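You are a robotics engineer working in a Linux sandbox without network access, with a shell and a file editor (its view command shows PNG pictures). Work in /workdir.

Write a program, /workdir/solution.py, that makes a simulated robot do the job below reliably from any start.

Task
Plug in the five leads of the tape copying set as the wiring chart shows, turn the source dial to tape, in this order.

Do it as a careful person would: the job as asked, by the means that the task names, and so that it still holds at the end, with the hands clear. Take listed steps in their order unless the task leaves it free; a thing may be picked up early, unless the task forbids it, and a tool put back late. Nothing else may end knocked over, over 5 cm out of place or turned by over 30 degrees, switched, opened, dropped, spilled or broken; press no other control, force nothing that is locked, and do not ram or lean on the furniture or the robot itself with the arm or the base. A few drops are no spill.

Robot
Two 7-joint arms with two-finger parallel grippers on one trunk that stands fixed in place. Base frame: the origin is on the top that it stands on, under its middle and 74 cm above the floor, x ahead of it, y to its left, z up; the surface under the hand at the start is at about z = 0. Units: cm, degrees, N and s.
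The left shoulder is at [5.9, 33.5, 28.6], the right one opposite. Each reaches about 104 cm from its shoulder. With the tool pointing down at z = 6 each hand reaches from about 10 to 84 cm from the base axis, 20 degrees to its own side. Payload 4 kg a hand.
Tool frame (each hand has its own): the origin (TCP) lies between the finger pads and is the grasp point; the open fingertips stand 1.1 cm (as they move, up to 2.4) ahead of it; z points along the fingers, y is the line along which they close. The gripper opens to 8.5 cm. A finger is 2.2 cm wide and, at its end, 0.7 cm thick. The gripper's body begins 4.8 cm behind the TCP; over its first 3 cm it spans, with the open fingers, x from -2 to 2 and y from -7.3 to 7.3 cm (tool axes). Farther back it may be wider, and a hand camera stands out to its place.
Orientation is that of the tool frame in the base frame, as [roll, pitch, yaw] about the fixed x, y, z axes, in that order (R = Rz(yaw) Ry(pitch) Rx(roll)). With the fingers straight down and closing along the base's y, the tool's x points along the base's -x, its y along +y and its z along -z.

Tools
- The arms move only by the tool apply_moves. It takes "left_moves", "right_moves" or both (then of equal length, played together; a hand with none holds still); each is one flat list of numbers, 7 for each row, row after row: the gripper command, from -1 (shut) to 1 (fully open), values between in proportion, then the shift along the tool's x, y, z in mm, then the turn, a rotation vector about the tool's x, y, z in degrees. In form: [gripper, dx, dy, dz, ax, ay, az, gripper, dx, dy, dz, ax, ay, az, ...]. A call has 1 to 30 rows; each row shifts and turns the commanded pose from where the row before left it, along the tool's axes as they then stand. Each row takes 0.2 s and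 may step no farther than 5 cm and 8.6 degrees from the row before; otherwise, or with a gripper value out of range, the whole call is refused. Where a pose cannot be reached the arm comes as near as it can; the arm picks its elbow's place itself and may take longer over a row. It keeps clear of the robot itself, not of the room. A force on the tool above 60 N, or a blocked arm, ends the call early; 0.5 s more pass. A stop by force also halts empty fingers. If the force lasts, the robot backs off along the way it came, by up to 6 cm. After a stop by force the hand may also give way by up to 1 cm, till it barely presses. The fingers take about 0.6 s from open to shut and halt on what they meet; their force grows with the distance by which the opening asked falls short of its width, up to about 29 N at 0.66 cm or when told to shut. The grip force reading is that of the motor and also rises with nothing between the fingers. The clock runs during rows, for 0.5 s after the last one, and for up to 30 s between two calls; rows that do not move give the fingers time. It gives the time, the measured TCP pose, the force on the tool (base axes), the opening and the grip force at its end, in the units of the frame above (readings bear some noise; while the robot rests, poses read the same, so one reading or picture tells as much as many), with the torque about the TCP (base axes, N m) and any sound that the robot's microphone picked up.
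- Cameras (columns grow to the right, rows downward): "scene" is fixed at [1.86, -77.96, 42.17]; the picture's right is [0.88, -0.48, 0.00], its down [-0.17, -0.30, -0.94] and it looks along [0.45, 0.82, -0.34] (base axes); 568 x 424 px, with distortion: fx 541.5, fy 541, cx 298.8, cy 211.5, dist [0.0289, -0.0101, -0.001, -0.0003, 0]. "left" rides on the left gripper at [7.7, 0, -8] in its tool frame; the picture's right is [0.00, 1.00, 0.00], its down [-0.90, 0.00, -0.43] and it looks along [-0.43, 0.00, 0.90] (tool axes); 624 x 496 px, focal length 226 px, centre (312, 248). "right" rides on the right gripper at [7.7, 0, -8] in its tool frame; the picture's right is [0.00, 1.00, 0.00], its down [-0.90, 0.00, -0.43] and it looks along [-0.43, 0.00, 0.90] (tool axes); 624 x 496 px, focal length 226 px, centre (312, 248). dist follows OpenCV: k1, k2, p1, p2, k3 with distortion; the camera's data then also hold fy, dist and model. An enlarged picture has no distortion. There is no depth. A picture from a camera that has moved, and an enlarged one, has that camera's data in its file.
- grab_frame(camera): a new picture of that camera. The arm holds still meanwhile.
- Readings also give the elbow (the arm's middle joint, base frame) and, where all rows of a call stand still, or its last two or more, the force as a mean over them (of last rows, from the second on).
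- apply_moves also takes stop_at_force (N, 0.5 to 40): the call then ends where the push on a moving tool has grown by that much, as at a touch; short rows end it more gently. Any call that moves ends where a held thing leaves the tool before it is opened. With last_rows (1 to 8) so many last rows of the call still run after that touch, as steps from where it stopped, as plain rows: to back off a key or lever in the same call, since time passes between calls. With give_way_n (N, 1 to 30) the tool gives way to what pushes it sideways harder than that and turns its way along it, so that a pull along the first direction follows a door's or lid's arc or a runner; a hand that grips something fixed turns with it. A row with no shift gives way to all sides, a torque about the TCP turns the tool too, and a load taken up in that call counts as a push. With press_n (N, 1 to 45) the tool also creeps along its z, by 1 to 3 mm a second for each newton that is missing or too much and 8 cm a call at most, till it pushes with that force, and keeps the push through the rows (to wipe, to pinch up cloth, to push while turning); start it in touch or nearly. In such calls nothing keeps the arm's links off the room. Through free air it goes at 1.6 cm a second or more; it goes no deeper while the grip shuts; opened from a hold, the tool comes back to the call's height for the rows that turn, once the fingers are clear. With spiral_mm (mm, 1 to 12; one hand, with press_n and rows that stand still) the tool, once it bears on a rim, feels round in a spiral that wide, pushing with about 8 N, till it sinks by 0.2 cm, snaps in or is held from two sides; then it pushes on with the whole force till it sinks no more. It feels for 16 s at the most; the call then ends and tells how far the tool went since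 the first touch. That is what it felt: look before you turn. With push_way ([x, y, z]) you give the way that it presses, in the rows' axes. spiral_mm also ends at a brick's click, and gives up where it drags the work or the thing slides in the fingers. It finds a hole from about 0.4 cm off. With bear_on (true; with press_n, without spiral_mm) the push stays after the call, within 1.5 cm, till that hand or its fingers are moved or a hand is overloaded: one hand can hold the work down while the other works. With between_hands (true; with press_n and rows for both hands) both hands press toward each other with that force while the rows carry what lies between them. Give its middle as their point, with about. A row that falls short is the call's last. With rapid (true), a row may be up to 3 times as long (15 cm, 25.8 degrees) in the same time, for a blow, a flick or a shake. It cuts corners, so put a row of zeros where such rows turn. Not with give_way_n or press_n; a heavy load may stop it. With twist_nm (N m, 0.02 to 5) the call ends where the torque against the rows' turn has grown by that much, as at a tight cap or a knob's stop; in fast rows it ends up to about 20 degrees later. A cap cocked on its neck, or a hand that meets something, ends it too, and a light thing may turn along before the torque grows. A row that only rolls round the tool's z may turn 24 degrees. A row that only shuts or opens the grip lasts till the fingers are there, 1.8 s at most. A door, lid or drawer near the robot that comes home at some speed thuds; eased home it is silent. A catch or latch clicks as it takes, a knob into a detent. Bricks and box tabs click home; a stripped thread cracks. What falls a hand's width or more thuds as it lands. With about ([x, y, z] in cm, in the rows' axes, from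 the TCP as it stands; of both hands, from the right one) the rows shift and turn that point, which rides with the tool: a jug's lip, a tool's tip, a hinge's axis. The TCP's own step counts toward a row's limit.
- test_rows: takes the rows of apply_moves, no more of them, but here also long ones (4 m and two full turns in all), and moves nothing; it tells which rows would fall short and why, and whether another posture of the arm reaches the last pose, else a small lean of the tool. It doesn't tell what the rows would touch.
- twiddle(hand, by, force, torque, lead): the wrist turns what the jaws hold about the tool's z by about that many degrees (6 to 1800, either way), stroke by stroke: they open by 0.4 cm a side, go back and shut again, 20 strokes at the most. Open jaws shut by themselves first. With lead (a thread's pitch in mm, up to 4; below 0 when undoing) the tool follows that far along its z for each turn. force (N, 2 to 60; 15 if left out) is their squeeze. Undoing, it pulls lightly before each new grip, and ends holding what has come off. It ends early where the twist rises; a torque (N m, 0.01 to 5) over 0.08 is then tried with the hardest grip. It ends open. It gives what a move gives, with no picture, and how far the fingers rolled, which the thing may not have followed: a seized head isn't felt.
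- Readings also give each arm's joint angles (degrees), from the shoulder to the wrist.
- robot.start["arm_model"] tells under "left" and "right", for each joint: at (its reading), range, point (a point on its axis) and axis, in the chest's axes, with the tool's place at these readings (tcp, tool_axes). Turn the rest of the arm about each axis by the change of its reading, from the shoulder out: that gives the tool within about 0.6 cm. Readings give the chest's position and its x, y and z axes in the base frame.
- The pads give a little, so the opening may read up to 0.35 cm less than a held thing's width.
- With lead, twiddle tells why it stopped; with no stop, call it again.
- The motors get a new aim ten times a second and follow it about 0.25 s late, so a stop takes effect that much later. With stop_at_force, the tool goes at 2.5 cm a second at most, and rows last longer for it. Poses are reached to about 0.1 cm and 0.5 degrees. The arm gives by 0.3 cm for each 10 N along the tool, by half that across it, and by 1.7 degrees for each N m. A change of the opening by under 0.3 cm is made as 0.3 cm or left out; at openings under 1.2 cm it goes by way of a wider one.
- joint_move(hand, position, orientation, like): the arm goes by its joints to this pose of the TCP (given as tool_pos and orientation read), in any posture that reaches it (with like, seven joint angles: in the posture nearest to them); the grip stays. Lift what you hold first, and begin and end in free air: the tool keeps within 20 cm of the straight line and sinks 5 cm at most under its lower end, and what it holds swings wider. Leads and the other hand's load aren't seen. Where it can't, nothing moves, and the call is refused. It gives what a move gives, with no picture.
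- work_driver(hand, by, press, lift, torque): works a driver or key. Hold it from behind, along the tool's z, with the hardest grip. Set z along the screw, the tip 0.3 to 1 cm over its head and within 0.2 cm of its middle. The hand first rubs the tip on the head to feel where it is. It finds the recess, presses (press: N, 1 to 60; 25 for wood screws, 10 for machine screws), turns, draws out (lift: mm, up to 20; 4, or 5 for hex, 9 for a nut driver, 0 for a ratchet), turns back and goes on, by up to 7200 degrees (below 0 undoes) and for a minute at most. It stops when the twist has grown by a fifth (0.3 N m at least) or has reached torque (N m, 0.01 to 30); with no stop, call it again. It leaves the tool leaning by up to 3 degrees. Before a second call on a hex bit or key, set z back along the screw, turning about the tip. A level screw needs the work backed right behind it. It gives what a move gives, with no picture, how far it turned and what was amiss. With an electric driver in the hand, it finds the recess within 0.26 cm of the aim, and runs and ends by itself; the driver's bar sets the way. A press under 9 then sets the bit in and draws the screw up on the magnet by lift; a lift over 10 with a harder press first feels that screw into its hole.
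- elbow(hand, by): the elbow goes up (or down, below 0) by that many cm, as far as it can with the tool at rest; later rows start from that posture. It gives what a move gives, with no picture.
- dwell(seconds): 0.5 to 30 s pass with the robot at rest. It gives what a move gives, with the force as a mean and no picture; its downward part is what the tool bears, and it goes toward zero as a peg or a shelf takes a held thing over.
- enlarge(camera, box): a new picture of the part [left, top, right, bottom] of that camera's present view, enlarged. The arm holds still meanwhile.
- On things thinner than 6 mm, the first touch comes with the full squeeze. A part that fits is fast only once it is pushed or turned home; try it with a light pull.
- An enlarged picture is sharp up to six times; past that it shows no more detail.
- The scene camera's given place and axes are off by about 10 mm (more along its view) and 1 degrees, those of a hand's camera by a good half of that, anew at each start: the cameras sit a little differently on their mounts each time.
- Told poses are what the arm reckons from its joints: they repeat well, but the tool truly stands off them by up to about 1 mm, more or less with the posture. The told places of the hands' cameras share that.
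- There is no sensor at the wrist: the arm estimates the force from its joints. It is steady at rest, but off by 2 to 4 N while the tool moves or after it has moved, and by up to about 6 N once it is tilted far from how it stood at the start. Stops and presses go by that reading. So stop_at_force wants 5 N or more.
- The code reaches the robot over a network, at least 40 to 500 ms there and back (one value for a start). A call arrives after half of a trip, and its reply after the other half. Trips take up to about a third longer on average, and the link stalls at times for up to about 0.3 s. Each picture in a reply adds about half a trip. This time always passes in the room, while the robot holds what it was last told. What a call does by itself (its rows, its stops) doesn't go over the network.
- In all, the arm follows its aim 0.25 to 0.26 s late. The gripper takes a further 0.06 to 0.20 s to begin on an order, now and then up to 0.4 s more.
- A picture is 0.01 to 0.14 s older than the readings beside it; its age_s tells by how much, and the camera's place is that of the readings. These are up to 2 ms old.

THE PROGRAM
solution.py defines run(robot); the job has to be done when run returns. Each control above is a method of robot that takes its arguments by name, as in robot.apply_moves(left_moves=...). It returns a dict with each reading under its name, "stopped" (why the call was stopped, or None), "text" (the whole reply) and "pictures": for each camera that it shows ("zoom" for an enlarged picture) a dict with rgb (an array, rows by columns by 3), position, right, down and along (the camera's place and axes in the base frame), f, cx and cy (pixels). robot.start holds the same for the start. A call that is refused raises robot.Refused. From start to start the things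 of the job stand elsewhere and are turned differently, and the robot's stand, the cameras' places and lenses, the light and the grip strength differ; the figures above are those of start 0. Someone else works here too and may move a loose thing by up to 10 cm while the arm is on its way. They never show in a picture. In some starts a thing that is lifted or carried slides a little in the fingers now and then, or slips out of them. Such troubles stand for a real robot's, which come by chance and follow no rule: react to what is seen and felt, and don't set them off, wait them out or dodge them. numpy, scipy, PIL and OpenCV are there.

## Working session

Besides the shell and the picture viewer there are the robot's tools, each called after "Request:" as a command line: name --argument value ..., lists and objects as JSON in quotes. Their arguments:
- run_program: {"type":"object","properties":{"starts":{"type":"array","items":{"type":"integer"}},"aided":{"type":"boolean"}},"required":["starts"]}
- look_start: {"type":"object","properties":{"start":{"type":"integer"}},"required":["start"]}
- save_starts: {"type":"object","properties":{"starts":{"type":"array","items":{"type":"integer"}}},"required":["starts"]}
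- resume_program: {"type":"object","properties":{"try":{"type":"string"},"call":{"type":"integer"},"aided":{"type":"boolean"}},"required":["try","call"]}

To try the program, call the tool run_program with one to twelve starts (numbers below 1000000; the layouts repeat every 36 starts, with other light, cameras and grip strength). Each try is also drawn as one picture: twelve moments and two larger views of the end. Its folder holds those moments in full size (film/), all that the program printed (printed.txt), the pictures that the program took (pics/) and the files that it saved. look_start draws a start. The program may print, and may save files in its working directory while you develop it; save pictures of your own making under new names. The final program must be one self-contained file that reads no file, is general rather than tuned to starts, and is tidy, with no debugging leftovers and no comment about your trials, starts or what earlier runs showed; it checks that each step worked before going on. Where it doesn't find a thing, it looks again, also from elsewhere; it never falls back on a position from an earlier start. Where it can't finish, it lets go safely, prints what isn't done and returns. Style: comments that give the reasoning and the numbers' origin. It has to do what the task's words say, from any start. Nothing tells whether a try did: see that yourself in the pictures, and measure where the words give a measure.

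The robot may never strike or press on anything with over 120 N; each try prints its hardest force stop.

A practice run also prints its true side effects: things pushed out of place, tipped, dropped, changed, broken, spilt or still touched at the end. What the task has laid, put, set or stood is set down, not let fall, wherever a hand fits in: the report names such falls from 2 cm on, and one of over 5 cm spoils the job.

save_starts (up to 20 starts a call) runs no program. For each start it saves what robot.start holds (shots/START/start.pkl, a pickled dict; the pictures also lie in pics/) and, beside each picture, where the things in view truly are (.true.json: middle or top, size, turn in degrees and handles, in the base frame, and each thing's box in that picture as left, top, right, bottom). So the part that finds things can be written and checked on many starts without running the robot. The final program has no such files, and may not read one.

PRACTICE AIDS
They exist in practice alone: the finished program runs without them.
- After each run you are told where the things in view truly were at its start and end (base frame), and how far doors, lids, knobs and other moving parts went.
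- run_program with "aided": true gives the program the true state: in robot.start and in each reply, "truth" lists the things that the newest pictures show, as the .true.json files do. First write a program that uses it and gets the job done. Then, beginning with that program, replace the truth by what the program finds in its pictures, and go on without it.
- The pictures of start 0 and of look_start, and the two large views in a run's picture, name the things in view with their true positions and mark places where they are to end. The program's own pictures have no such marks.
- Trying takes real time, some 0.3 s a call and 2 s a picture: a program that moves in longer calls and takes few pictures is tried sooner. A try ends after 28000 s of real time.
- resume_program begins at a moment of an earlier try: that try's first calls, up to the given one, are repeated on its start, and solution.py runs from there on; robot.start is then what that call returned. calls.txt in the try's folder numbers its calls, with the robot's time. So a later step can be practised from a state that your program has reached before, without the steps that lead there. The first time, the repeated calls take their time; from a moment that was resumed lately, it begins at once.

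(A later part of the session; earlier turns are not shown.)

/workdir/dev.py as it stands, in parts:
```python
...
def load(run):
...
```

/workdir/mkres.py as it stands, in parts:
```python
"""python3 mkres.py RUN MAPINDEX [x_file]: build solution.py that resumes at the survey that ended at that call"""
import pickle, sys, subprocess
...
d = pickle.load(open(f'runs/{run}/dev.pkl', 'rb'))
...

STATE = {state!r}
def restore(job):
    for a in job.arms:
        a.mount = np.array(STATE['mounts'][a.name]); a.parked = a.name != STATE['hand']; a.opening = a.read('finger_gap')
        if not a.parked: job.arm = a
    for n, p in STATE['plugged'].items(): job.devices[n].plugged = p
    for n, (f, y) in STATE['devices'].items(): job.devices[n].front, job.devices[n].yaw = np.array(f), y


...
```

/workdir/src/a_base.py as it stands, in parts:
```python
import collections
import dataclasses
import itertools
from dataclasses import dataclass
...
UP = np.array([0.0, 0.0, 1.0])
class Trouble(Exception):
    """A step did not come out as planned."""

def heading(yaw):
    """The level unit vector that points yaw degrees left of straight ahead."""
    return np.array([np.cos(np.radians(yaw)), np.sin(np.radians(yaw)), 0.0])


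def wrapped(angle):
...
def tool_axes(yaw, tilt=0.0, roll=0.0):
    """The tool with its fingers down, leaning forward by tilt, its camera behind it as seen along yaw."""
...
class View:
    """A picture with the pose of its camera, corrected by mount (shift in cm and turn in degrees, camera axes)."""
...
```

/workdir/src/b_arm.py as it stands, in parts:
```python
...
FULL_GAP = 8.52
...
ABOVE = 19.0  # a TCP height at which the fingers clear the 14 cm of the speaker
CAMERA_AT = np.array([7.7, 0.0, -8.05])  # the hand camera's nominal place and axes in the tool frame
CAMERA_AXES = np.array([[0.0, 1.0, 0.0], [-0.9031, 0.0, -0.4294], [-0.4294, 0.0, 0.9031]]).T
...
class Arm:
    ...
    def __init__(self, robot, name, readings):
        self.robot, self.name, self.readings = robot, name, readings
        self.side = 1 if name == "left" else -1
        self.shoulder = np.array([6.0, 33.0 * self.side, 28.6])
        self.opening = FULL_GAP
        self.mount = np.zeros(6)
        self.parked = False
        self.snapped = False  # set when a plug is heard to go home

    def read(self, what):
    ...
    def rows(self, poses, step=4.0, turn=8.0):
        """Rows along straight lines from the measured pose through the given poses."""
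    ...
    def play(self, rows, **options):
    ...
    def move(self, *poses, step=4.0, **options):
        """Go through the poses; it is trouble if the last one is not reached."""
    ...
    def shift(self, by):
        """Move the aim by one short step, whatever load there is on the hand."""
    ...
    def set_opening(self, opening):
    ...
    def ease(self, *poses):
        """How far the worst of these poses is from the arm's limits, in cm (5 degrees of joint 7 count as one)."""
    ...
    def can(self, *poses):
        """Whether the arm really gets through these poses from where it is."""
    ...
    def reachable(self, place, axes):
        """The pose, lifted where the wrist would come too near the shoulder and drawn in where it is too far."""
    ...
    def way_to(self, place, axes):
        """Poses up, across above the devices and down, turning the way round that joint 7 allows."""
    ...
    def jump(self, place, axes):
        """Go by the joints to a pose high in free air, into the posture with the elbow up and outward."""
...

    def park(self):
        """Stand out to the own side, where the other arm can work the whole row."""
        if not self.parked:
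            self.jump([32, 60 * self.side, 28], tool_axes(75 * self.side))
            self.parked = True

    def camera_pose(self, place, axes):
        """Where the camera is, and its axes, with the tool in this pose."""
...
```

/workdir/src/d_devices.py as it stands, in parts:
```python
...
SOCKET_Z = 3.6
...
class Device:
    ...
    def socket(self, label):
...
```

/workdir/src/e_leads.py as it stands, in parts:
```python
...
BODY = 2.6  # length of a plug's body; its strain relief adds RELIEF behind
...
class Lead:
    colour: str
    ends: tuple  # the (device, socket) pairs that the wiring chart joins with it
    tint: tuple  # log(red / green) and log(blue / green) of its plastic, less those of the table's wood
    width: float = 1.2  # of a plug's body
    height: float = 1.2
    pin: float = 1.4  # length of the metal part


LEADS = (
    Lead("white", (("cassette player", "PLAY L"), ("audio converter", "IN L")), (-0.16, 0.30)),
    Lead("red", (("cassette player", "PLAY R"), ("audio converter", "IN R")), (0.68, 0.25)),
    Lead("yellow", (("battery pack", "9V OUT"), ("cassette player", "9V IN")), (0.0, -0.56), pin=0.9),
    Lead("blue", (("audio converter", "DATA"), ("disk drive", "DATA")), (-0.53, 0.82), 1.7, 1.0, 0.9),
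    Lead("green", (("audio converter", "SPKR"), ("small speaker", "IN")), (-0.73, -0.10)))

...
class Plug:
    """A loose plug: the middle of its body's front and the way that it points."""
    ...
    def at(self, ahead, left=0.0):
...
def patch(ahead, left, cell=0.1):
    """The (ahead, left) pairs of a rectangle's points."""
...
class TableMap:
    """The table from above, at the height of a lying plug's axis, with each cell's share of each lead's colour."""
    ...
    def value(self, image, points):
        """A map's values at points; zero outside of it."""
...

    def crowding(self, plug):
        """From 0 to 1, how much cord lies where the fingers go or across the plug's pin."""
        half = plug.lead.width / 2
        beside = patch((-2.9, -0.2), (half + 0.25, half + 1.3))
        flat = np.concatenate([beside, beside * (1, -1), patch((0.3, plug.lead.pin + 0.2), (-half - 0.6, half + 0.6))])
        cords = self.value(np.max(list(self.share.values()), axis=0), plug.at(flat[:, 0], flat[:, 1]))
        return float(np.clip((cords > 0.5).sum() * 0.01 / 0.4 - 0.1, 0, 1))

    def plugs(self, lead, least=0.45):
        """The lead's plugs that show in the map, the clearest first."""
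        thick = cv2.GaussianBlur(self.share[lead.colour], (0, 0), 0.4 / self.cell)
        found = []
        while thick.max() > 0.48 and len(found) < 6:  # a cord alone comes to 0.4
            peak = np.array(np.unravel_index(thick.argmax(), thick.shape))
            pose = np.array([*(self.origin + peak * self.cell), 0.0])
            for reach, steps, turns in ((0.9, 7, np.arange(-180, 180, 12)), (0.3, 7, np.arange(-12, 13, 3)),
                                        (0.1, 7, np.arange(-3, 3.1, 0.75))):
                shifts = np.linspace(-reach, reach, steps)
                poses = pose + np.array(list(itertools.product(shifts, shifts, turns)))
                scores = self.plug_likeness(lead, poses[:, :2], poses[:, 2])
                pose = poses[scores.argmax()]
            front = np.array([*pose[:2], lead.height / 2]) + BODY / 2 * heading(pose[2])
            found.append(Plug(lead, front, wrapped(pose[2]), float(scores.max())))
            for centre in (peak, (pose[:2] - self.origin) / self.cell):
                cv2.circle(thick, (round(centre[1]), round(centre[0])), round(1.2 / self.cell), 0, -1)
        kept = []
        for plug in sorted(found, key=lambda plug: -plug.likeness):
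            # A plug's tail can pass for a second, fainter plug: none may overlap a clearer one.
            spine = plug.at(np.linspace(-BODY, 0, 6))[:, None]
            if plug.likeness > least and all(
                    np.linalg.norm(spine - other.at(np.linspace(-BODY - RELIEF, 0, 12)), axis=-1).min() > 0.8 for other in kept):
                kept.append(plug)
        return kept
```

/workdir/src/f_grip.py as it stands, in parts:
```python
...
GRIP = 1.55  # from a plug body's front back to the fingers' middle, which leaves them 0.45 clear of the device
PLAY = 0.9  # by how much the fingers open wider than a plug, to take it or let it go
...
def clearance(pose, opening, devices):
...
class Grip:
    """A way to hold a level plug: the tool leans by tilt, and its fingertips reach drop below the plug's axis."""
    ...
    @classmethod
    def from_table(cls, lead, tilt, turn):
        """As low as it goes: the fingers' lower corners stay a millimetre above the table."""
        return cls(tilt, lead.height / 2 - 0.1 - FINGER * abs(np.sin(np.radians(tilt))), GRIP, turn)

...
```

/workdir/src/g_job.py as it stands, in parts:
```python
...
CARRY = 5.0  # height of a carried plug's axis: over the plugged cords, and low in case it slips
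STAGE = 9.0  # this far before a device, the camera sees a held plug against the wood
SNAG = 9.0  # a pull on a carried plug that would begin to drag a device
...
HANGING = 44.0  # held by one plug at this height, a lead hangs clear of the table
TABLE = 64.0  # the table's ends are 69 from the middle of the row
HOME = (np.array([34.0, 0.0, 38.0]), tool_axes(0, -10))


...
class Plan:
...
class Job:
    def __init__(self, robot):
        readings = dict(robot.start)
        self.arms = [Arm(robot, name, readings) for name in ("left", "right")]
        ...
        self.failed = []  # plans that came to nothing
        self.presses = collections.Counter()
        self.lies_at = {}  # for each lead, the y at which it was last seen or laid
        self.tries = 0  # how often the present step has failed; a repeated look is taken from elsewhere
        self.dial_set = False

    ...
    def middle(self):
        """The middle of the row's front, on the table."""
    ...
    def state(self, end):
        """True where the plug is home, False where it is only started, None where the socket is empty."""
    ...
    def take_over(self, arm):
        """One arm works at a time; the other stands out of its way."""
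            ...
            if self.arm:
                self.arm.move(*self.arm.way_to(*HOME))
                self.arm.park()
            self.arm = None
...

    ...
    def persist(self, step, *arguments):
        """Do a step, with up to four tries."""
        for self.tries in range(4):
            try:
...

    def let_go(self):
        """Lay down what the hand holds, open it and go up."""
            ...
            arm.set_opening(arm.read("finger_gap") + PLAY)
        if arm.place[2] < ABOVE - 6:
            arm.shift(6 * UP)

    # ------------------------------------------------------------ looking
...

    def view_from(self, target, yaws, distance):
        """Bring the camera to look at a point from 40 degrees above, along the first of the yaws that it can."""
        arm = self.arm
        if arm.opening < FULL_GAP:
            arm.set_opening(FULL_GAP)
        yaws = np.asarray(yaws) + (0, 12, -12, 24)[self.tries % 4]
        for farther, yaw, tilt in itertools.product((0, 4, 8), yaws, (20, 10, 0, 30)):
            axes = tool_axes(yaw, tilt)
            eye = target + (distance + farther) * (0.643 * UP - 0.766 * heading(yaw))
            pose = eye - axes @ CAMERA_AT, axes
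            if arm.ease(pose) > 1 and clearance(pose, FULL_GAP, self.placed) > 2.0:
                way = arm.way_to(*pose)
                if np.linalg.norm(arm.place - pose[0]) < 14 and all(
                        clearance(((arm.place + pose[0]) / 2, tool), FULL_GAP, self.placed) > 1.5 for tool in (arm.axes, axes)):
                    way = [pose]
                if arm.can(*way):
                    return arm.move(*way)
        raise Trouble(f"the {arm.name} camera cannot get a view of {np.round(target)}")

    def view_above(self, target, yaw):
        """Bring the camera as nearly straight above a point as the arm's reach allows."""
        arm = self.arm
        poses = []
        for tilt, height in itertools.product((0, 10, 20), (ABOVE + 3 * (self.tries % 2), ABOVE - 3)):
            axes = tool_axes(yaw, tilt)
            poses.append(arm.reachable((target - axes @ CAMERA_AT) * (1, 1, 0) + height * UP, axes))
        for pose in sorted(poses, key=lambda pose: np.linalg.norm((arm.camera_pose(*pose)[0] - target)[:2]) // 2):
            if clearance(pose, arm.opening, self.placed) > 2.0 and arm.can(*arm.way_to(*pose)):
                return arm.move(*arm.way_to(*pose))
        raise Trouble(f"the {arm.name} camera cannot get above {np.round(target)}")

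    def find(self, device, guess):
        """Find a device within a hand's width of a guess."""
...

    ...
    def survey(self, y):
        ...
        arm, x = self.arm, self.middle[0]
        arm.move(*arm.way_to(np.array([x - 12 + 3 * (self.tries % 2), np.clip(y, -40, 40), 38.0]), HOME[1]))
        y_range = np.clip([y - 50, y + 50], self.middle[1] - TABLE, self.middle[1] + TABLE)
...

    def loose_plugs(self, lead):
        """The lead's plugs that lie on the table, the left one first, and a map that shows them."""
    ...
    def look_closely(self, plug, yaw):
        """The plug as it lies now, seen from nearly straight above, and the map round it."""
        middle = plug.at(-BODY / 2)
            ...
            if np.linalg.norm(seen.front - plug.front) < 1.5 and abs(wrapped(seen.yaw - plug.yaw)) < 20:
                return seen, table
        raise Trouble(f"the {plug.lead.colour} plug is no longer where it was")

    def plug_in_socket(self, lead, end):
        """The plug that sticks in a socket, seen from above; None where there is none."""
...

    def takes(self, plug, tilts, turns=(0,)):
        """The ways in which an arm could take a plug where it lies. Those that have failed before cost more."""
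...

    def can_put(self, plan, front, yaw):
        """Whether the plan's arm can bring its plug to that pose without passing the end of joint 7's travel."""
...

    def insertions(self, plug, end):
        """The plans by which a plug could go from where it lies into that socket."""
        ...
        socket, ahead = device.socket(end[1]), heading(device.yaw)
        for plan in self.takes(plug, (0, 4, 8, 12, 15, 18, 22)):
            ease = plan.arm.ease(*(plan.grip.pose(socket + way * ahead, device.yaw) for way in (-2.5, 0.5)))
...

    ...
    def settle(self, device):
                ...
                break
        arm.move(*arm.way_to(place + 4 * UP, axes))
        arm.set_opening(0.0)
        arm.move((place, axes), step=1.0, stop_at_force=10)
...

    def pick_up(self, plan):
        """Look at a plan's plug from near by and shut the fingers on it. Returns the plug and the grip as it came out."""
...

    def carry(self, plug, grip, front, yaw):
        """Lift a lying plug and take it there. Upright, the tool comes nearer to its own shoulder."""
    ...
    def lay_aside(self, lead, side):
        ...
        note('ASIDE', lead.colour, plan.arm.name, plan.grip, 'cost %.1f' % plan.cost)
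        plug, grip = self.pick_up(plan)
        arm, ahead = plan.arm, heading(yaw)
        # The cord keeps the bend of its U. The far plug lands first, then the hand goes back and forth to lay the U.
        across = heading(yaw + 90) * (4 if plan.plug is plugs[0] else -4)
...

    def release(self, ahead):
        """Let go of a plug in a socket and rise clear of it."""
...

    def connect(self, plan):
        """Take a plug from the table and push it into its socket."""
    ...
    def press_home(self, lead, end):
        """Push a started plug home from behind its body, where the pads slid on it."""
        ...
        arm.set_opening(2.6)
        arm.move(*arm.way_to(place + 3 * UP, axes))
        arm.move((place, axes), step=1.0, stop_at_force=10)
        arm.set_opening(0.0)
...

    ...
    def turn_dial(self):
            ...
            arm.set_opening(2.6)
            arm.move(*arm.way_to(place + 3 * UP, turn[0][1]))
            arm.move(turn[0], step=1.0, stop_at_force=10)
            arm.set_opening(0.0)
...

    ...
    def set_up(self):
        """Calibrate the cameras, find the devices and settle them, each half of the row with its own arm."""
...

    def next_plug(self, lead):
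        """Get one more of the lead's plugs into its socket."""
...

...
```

View /workdir/v/a.png

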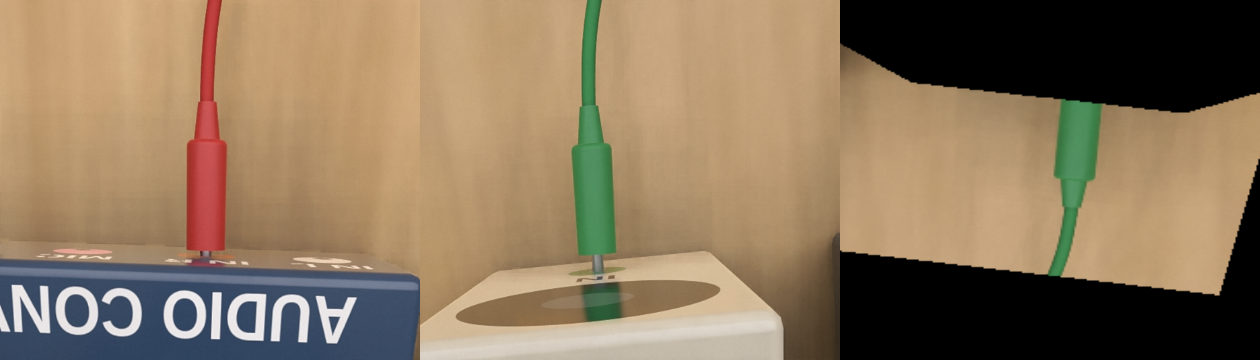

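```bash
cd /workdir && python3 - <<'E'
def cut(s,a,b,new):
    i=s.index(a); j=s.index(b,i)
    return s[:i]+new+s[j:]

s=open('src/b_arm.py').read()
s=s.replace('''    def park(self):
        """Stand out to the own side, where the other arm can work the whole row."""
        if not self.parked:
            self.jump([32, 60 * self.side, 28], tool_axes(75 * self.side))
            self.parked = True
''','''    def withdraw(self):
        """Go up and back from the devices, to where a move by the joints has room to swing."""
        x, y, z = self.place
        up = self.reachable((x, y, max(z, ABOVE)), self.axes)
        self.play(self.rows([up, self.reachable((min(x, 34), y, max(z, 30)), self.axes)]))

    def travel(self, pose, *onward):
        """Go by way of free air to a pose, in a posture from which the onward poses can be reached too."""
        # Near its own shoulder the arm may drift into leaning backward, which runs joint 1 into its stop later on.
        if self.read("joint angles")[1] < -10 or not self.can(*self.way_to(*pose), *onward):
            self.withdraw()
            self.jump(*HOME)
            if not self.can(*self.way_to(*pose), *onward):
                raise Trouble(f"the {self.name} arm does not reach all the way from {np.round(pose[0])}")
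        self.move(*self.way_to(*pose))

    def park(self):
        """Stand out to the own side, where the other arm can work the whole row."""
        self.withdraw()
        self.jump([32, 60 * self.side, 28], tool_axes(75 * self.side))
''')
s=s.replace("        self.parked = False\n","")
s=s.replace('''CAMERA_AT =''','''HOME = (np.array([34.0, 0.0, 38.0]), tool_axes(0, -10))  # high in free air, over the middle of the leads
CAMERA_AT =''',1)
open('src/b_arm.py','w').write(s)

s=open('src/e_leads.py').read()
s=s.replace('''    width: float = 1.2  # of a plug's body''','''    berth: float  # how far left of the row's middle it is laid to be out of the way of the leads before it
    width: float = 1.2  # of a plug's body''')
s=s.replace('(-0.16, 0.30)),','(-0.16, 0.30), -12),').replace('(0.68, 0.25)),','(0.68, 0.25), 30),').replace('(0.0, -0.56), pin','(0.0, -0.56), 53, pin').replace('(-0.53, 0.82), 1.7','(-0.53, 0.82), -30, 1.7').replace('(-0.73, -0.10)))','(-0.73, -0.10), -53))')
s=cut(s,'    def crowding','    def plugs','''    def crowding(self, plug, behind):
        """From 0 to 1, how much cord lies across the plug's pin or where the fingers go, so far behind its front."""
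        half = plug.lead.width / 2
        beside = patch((-behind - 1.35, -behind + 1.35), (half + 0.25, half + 1.3))
        flat = np.concatenate([beside, beside * (1, -1), patch((0.3, plug.lead.pin + 0.2), (-half - 0.6, half + 0.6))])
        cords = self.value(np.max(list(self.share.values()), axis=0), plug.at(flat[:, 0], flat[:, 1]))
        return float(np.clip((cords > 0.5).sum() * 0.01 / 0.4 - 0.1, 0, 1))

    def uppermost(self, plug):
        """The length of cord from a plug to where another cord first lies on it."""
        others = np.max([share for colour, share in self.share.items() if colour != plug.lead.colour], axis=0)
        own = self.share[plug.lead.colour]
        _, parts = cv2.connectedComponents(((own > 0.3) & (own > others)).astype(np.uint8))
        part = parts[tuple(np.round((plug.at(-BODY / 2)[:2] - self.origin) / self.cell).astype(int))]
        contours, _ = cv2.findContours(((parts == part) & (parts > 0)).astype(np.uint8), cv2.RETR_LIST, cv2.CHAIN_APPROX_NONE)
        return sum(cv2.arcLength(contour, True) for contour in contours) * self.cell / 2

''')
open('src/e_leads.py','w').write(s)

s=open('src/f_grip.py').read()
s=s.replace('def from_table(cls, lead, tilt, turn):','def from_table(cls, lead, tilt, behind, turn):').replace('GRIP, turn)','behind, turn)')
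open('src/f_grip.py','w').write(s)

s=open('src/g_job.py').read()
s=s.replace("HOME = (np.array([34.0, 0.0, 38.0]), tool_axes(0, -10))\n","")
s=s.replace('''                self.arm.move(*self.arm.way_to(*HOME))
                self.arm.park()''','''                self.arm.park()''')
s=s.replace('''        if arm.place[2] < ABOVE - 6:
            arm.shift(6 * UP)
''','''        if arm.place[2] < ABOVE - 6:
            arm.shift(6 * UP)
''')
s=cut(s,'    def view_from','    def find(self','''    def view_from(self, target, yaws, distance):
        """Bring the camera to look at a point from 40 degrees above, along the first of the yaws that it can."""
        arm = self.arm
        if arm.opening < FULL_GAP:
            arm.set_opening(FULL_GAP)
        yaws = np.asarray(yaws) + (0, 12, -12)[self.tries % 3]
        for farther, yaw, tilt in itertools.product((0, 4, 8), yaws, (20, 10, 0, 30)):
            axes = tool_axes(yaw, tilt)
            eye = target + (distance + farther) * (0.643 * UP - 0.766 * heading(yaw))
            pose = eye - axes @ CAMERA_AT, axes
            if arm.ease(pose) > 2 and clearance(pose, FULL_GAP, self.placed) > 2.0:
                if np.linalg.norm(arm.place - pose[0]) < 14 and arm.can(pose) and all(
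                        clearance(((arm.place + pose[0]) / 2, tool), FULL_GAP, self.placed) > 1.5 for tool in (arm.axes, axes)):
                    return arm.move(pose)
                with contextlib.suppress(Unreachable):
                    return arm.travel(pose)
        raise Trouble(f"the {arm.name} camera cannot get a view of {np.round(target)}")

    def view_above(self, target, yaw):
        """Bring the camera as nearly straight above a point as the arm's reach allows."""
        arm = self.arm
        poses = []
        for tilt, height in itertools.product((0, 10, 20), (ABOVE + 3 * (self.tries % 2), ABOVE - 3)):
            axes = tool_axes(yaw, tilt)
            poses.append(arm.reachable((target - axes @ CAMERA_AT) * (1, 1, 0) + height * UP, axes))
        for pose in sorted(poses, key=lambda pose: np.linalg.norm((arm.camera_pose(*pose)[0] - target)[:2]) // 2):
            if clearance(pose, arm.opening, self.placed) > 2.0:
                with contextlib.suppress(Unreachable):
                    return arm.travel(pose)
        raise Trouble(f"the {arm.name} camera cannot get above {np.round(target)}")

''')
s=s.replace('''        arm.move(*arm.way_to(np.array([x - 12 + 3 * (self.tries % 2), np.clip(y, -40, 40), 38.0]), HOME[1]))''','''        arm.travel((np.array([x - 12 - 3 * (self.tries % 2), np.clip(y, -40, 40), 38.0]), tool_axes(0, -10)))''')
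s=s.replace('''        arm.move(*arm.way_to(place + 4 * UP, axes))
        arm.set_opening(0.0)''','''        arm.travel((place + 4 * UP, axes), (place, axes), (place + 3 * ahead, axes))
        arm.set_opening(0.0)''')
s=s.replace('''        arm.move(*arm.way_to(place + 3 * UP, axes))
''','''        arm.travel((place + 3 * UP, axes), (place, axes), (place + 2 * ahead, axes))
''')
s=s.replace('''            arm.move(*arm.way_to(place + 3 * UP, turn[0][1]))
''','''            arm.travel((place + 3 * UP, turn[0][1]), *turn)
''')
s=cut(s,'    def takes(self','    def can_put','''    def takes(self, plug, table, tilts, behinds=(GRIP,), turns=(0,)):
        """The ways in which an arm could take a plug where it lies. Those that have failed there before cost more."""
        failed = [plan for plan in self.failed if np.linalg.norm(plan.plug.front - plug.front) < 1]
        for arm, tilt, behind, turn in itertools.product(self.arms, tilts, behinds, turns):
            grip = Grip.from_table(plug.lead, tilt, behind, turn)
            pose = grip.pose(plug.front, plug.yaw)
            if arm.ease(pose) > 0.5 and clearance(pose, plug.lead.width + PLAY, self.placed) > 0.5:
                cost = 2 / arm.ease(pose) + 0.1 * (arm is not self.arm) + 0.3 * bool(turn) + abs(behind - GRIP) \\
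                    + 3 * table.crowding(plug, behind) \\
                    + sum(1 + (plan.arm is arm) + (plan.grip == grip) + (plan.grip.behind == behind) for plan in failed) / 2
                yield Plan(arm, plug, grip, cost)

''')
s=s.replace('def insertions(self, plug, end):','def insertions(self, plug, table, end):').replace('self.takes(plug, (0, 4, 8','self.takes(plug, table, (0, 4, 8')
s=cut(s,'    def pick_up(self','    def release','''    def pick_up(self, plan, route):
        """Look at a plan's plug from near by and shut the fingers on it. Returns the plug and the grip as it came out.

        route gives, for a plug and a grip, the poses that are to follow; nothing is taken unless they are in reach."""
        self.take_over(plan.arm)
        arm, grip = plan.arm, plan.grip
        self.failed.append(plan)  # until it has worked
        plug = self.look_closely(plan.plug, plan.plug.yaw + grip.turn)
        note('plug', plug.front, 'yaw %.0f like %.2f' % (plug.yaw, plug.likeness))
        place, axes = grip.pose(plug.front, plug.yaw)
        arm.set_opening(plug.lead.width + PLAY)
        arm.travel((place + 2.5 * UP, axes), (place, axes), *route(plug, grip))
        arm.play(arm.rows([(place, axes)], step=0.5), stop_at_force=10)
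        high = arm.place[2] - place[2]
        # Only a plug that is to go into a socket must be held just so; any other may come with a cord.
        if high > (0.2 if plan.end else 0.45):
            raise Trouble(f"the fingers met something {high:.1f} cm above the table")
        arm.set_opening(0.0)
        gap = arm.read("finger_gap")
        note('picked gap %.2f high %.2f grip %.1f' % (gap, high, arm.read('grasp_force')))
        if abs(gap - plug.lead.width) > (0.22 if plan.end else 0.55):
            arm.set_opening(max(gap, plug.lead.width) + PLAY)
            raise Trouble(f"the fingers shut on {gap:.1f} cm, which is not a {plug.lead.colour} plug")
        return plug, dataclasses.replace(grip, drop=grip.drop - (high + arm.place[2] - place[2]) / 2)

    def carry_way(self, plug, grip, front, yaw):
        """Poses that lift a lying plug and take it there; the tool leans otherwise only where the reach needs it."""
        start = plug.front * (1, 1, 0) + CARRY * UP
        turn = wrapped(yaw - plug.yaw)
        poses = [grip.pose(start, plug.yaw)]
        for share in np.linspace(0, 1, 5)[1:]:
            choices = [grip.pose(start + share * (front - start), plug.yaw + share * turn, grip.tilt + lean)
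                       for lean in sorted(range(-28, 29, 4), key=abs)]
            poses.append(max(choices, key=lambda pose: min(self.arm.ease(pose), 1.5)))
        return poses

    def check_grip(self, lead):
        if abs(self.arm.read("finger_gap") - lead.width) > 0.22:
            raise Trouble(f"the {lead.colour} plug slipped out of the fingers")

    def lay_aside(self, lead):
        """Lift a whole lead by one plug, which draws it out from among the others, and lay it down at its berth."""
        plugs, table = self.loose_plugs(lead)
        side = np.sign(lead.berth)
        yaw = 20 * side  # the way that this side's wrist likes it
        spot, ahead = self.middle + (-7, lead.berth, lead.height / 2), heading(yaw)
        # A cord that lies on this one before its bend, 25 cm from the plug, would be lifted with it.
        plans = [dataclasses.replace(plan, cost=plan.cost + abs(plan.grip.tilt) / 20 + max(0, 32 - table.uppermost(plug)) / 10)
                 for plug in plugs for plan in self.takes(plug, table, (0, 10, -10, 20), (GRIP, 0.6, 2.4), (0, 180))
                 if plan.arm.side == side and self.can_put(plan, spot, yaw)]
        if not plans:
            return self.relay(plugs, table, spot - (0, 25 * side, 0))
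        plan = min(plans, key=lambda plan: plan.cost)
        note('ASIDE', lead.colour, plan.arm.name, plan.grip, 'cost %.1f' % plan.cost, 'upper', [round(table.uppermost(plug)) for plug in plugs], plugs.index(plan.plug))
        across = heading(yaw + 90) * (4 if plan.plug is plugs[0] else -4)

        def route(plug, grip):
            # The cord keeps the bend of its U. The far plug lands first; then the hand goes back and forth to lay the U.
            laying = (3 * ahead - across + HANGING * UP, 3 * ahead - across + (HANGING - 6) * UP,
                      -12 * ahead - across / 2 + 21 * UP, -11 * ahead + across + 12 * UP, across + 2 * UP)
            points = [(plug.front + CARRY * UP, plug.yaw), (plug.at(-6) + HANGING * UP, plug.yaw), *((spot + point, yaw) for point in laying)]
            return [plan.arm.reachable(*grip.pose(*point)) for point in points]

        plug, grip = self.pick_up(plan, route)
        plan.arm.move(*route(plug, grip), step=2.0, stop_at_force=SNAG)
        if plan.arm.read("finger_gap") < 0.2:
            raise Trouble(f"the {lead.colour} lead slipped out of the fingers")
        self.let_go()
        self.lies_at[lead.colour] = spot[1]
        self.failed.remove(plan)

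    def relay(self, plugs, table, goal):
        """Lay one of the plugs down afresh, pointing ahead, on free table as near to the goal as an arm can bring it."""
        lead = plugs[0].lead
        anchors = [self.devices[name].socket(label) for name, label in lead.ends if self.state((name, label)) is not None]
        taken = np.max([share for colour, share in table.share.items() if colour != lead.colour], axis=0) + ~table.open
        spots = []
        for back, left in itertools.product((7, 10, 14, 18), np.arange(-55, 56, 2.5)):
            spot = Plug(lead, self.middle + (-back, left, lead.height / 2), 0.0)
            room = spot.at(*patch((-6, 2.5), (-2.2, 2.2), 0.15).T)
            if all(np.linalg.norm(spot.front - anchor) < 30 for anchor in anchors) \\
                    and all(np.linalg.norm(spot.front - plug.front) > 4 for plug in plugs):
                spots.append((np.linalg.norm(spot.front - goal) + 300 * np.mean(table.value(taken, room) > 0.5), spot.front))
        spots.sort(key=lambda spot: spot[0])
        choices = []
        for plug in plugs:
            for plan in self.takes(plug, table, (0, 10, -10, 20, -20), (GRIP, 0.6, 2.4), (0, 180)):
                for cost, front in spots:
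                    if self.can_put(plan, front, 0.0):
                        choices.append((plan.cost + abs(plan.grip.tilt) / 20 + cost / 10, plan, front))
                        break
        if not choices:
            raise Trouble(f"no hand can get at the {lead.colour} lead")
        _, plan, front = min(choices, key=lambda choice: choice[0])
        note('RELAY', lead.colour, plan.arm.name, plan.grip, plan.plug.front, 'yaw %.0f to' % plan.plug.yaw, front)

        def route(plug, grip):
            # The last stretch goes the way that the plug points, so that the cord does not turn it when it is let go.
            return [*self.carry_way(plug, grip, front + (-4, 0, CARRY), 0.0), grip.pose(front + 1.5 * UP, 0.0)]

        plug, grip = self.pick_up(plan, route)
        plan.arm.move(*route(plug, grip), step=2.0, stop_at_force=SNAG)
        self.let_go()
        self.lies_at[lead.colour] = front[1]
        self.failed.remove(plan)

''')
s=s.replace('''        plug, grip = self.pick_up(plan)
        self.carry(plug, grip, socket - STAGE * ahead + over, device.yaw)
''','''        stage = socket - STAGE * ahead + over
        plug, grip = self.pick_up(plan, lambda plug, grip: [*self.carry_way(plug, grip, stage, device.yaw), *(
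            grip.pose(front, device.yaw) for front in (before, socket + 0.5 * ahead))])
        arm.move(*self.carry_way(plug, grip, stage, device.yaw), step=2.0, stop_at_force=SNAG)
        self.check_grip(lead)
''')
s=s.replace('''"""The plug as it lies now, seen from nearly straight above, and the map round it."""''','''"""The plug as it lies now, seen from nearly straight above with the tool at this yaw."""''').replace('return seen, table','return seen')
s=s.replace('''        for self.tries in range(4):''','''        for self.tries in range(6):''').replace('up to four tries','up to six tries')
s=s.replace('''        self.presses = collections.Counter()
''','''        self.presses = collections.Counter()
        self.lifts = collections.Counter()
''')
s=s[:s.index('    def next_plug')]+'''    def in_the_way(self, lead, table):
        """Whether a plug of a wholly loose lead lies where the loop of an earlier lead hangs or will hang.

        From there it could only be taken by threading its cord through that loop, which would drag the devices."""
        spans = [sorted(self.devices[name].socket(label)[1] for name, label in earlier.ends) for earlier in LEADS[:LEADS.index(lead)]]
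        return all(self.state(end) is None for end in lead.ends) and any(
            right - 5 < plug.front[1] < left + 5 and plug.front[0] > self.middle[0] - LOOP
            for plug in table.plugs(lead, 0.55) for right, left in spans)

    def next_plug(self, lead):
        """Do the next thing that gets the lead's plugs nearer to being home."""
        for end in lead.ends:
            if self.state(end) is False:
                return self.press_home(lead, end)
        plugs, table = self.loose_plugs(lead)
        for other in reversed(LEADS[LEADS.index(lead):]):
            if self.lifts[other.colour] < 3 and self.in_the_way(other, table):
                self.lies_at[other.colour] = np.mean([plug.front[1] for plug in table.plugs(other, 0.55)])
                self.lay_aside(other)
                self.lifts[other.colour] += 1
                return
        ends = [end for end in lead.ends if self.state(end) is None]
        sockets = [self.devices[name].socket(label) for name, label in ends]
        # The plug on the side to which the lead must go leads the way, so that the cord is not crossed.
        leftward = np.mean(sockets, axis=0)[1] > self.lies_at[lead.colour]
        plans = [dataclasses.replace(plan, cost=plan.cost + 1.5 * (len(plugs) > 1 and leftward == bool(index)) + 4 * (index != place))
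                 for (index, plug), (place, end) in itertools.product(enumerate(plugs), enumerate(ends))
                 for plan in self.insertions(plug, table, end)]
        if self.tries == 3 and len(ends) == 2:
            return self.lay_aside(lead)
        if not plans or self.tries in (2, 4):
            return self.relay(plugs, table, np.mean(sockets, axis=0) - (10, 0, SOCKET_Z))
        plan = min(plans, key=lambda plan: plan.cost)
        note('PLAN', plan.arm.name, lead.colour, plan.end, plan.grip.tilt, 'cost %.1f' % plan.cost)
        self.connect(plan)

    def work(self):
        self.set_up()
        for lead in LEADS:
            for _ in range(14):
                if not all(self.state(end) for end in lead.ends):
                    self.persist(self.next_plug, lead)
        for lead in LEADS:
            for end in lead.ends:
                self.plug_in_socket(lead, end)
        self.persist(self.turn_dial)
        self.arm.park()
'''
s=s.replace('''TABLE = 64.0''','''LOOP = 21.0  # how far the loop of a plugged lead reaches out from the devices
TABLE = 64.0''')
open('src/g_job.py','w').write(s)
s=open('src/b_arm.py').read().replace('''                raise Trouble(f"the {self.name} arm does not reach''','''                raise Unreachable(f"the {self.name} arm does not reach'''); open('src/b_arm.py','w').write(s)
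s=open('src/a_base.py').read().replace('import collections\n','import collections\nimport contextlib\n').replace('''

def heading''','''

class Unreachable(Trouble):
    """An arm cannot get where it is wanted; nothing has been touched."""


def heading''',1); open('src/a_base.py','w').write(s)
s=open('mkres.py').read().replace("a.parked = a.name != STATE['hand']; ","").replace("if not a.parked: job.arm = a","if a.name == STATE['hand']: job.arm = a"); open('mkres.py','w').write(s)
E
./mk.sh; cat > t22.py <<'E'
from dev import *
note=lambda *a:None
for s,i in ((8,116),(26,116),(3,116)):
    run=f'runs/018_start{s}'; d=pickle.load(open(run+'/dev.pkl','rb')); L={l['i']:l for l in load(run)}
    m=[m for m in d['maps'] if m['i']==i][0]
    t=TableMap([View(L[k]['pic'],d['mounts'][m['hand']]) for k in(i-1,i)],m['x'],m['y'],.1)
    t0=time.time()
    print(s,[(l.colour,[(round(p.front[1]),round(t.uppermost(p))) for p in t.plugs(l)[:2]]) for l in LEADS],time.time()-t0)
E
python3 t22.py
```

```text
8 [('white', [(-12, 32), (-50, 20)]), ('red', [(26, 51), (32, 51)]), ('yellow', [(11, 50), (17, 50)]), ('blue', [(-25, 52), (-31, 52)]), ('green', [(7, 22), (1, 12)])] 1.594451904296875
26 [('white', [(-5, 15), (-10, 13)]), ('red', [(30, 20), (35, 24)]), ('yellow', [(11, 53), (17, 0)]), ('blue', [(-17, 50), (-24, 50)]), ('green', [(3, 13), (9, 38)])] 1.4449822902679443
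3 [('white', [(-4, 51), (-10, 51)]), ('red', [(19, 49), (25, 49)]), ('yellow', [(15, 24), (21, 25)]), ('blue', [(-16, 51), (-22, 51)]), ('green', [(10, 50), (4, 50)])] 1.4915707111358643
```

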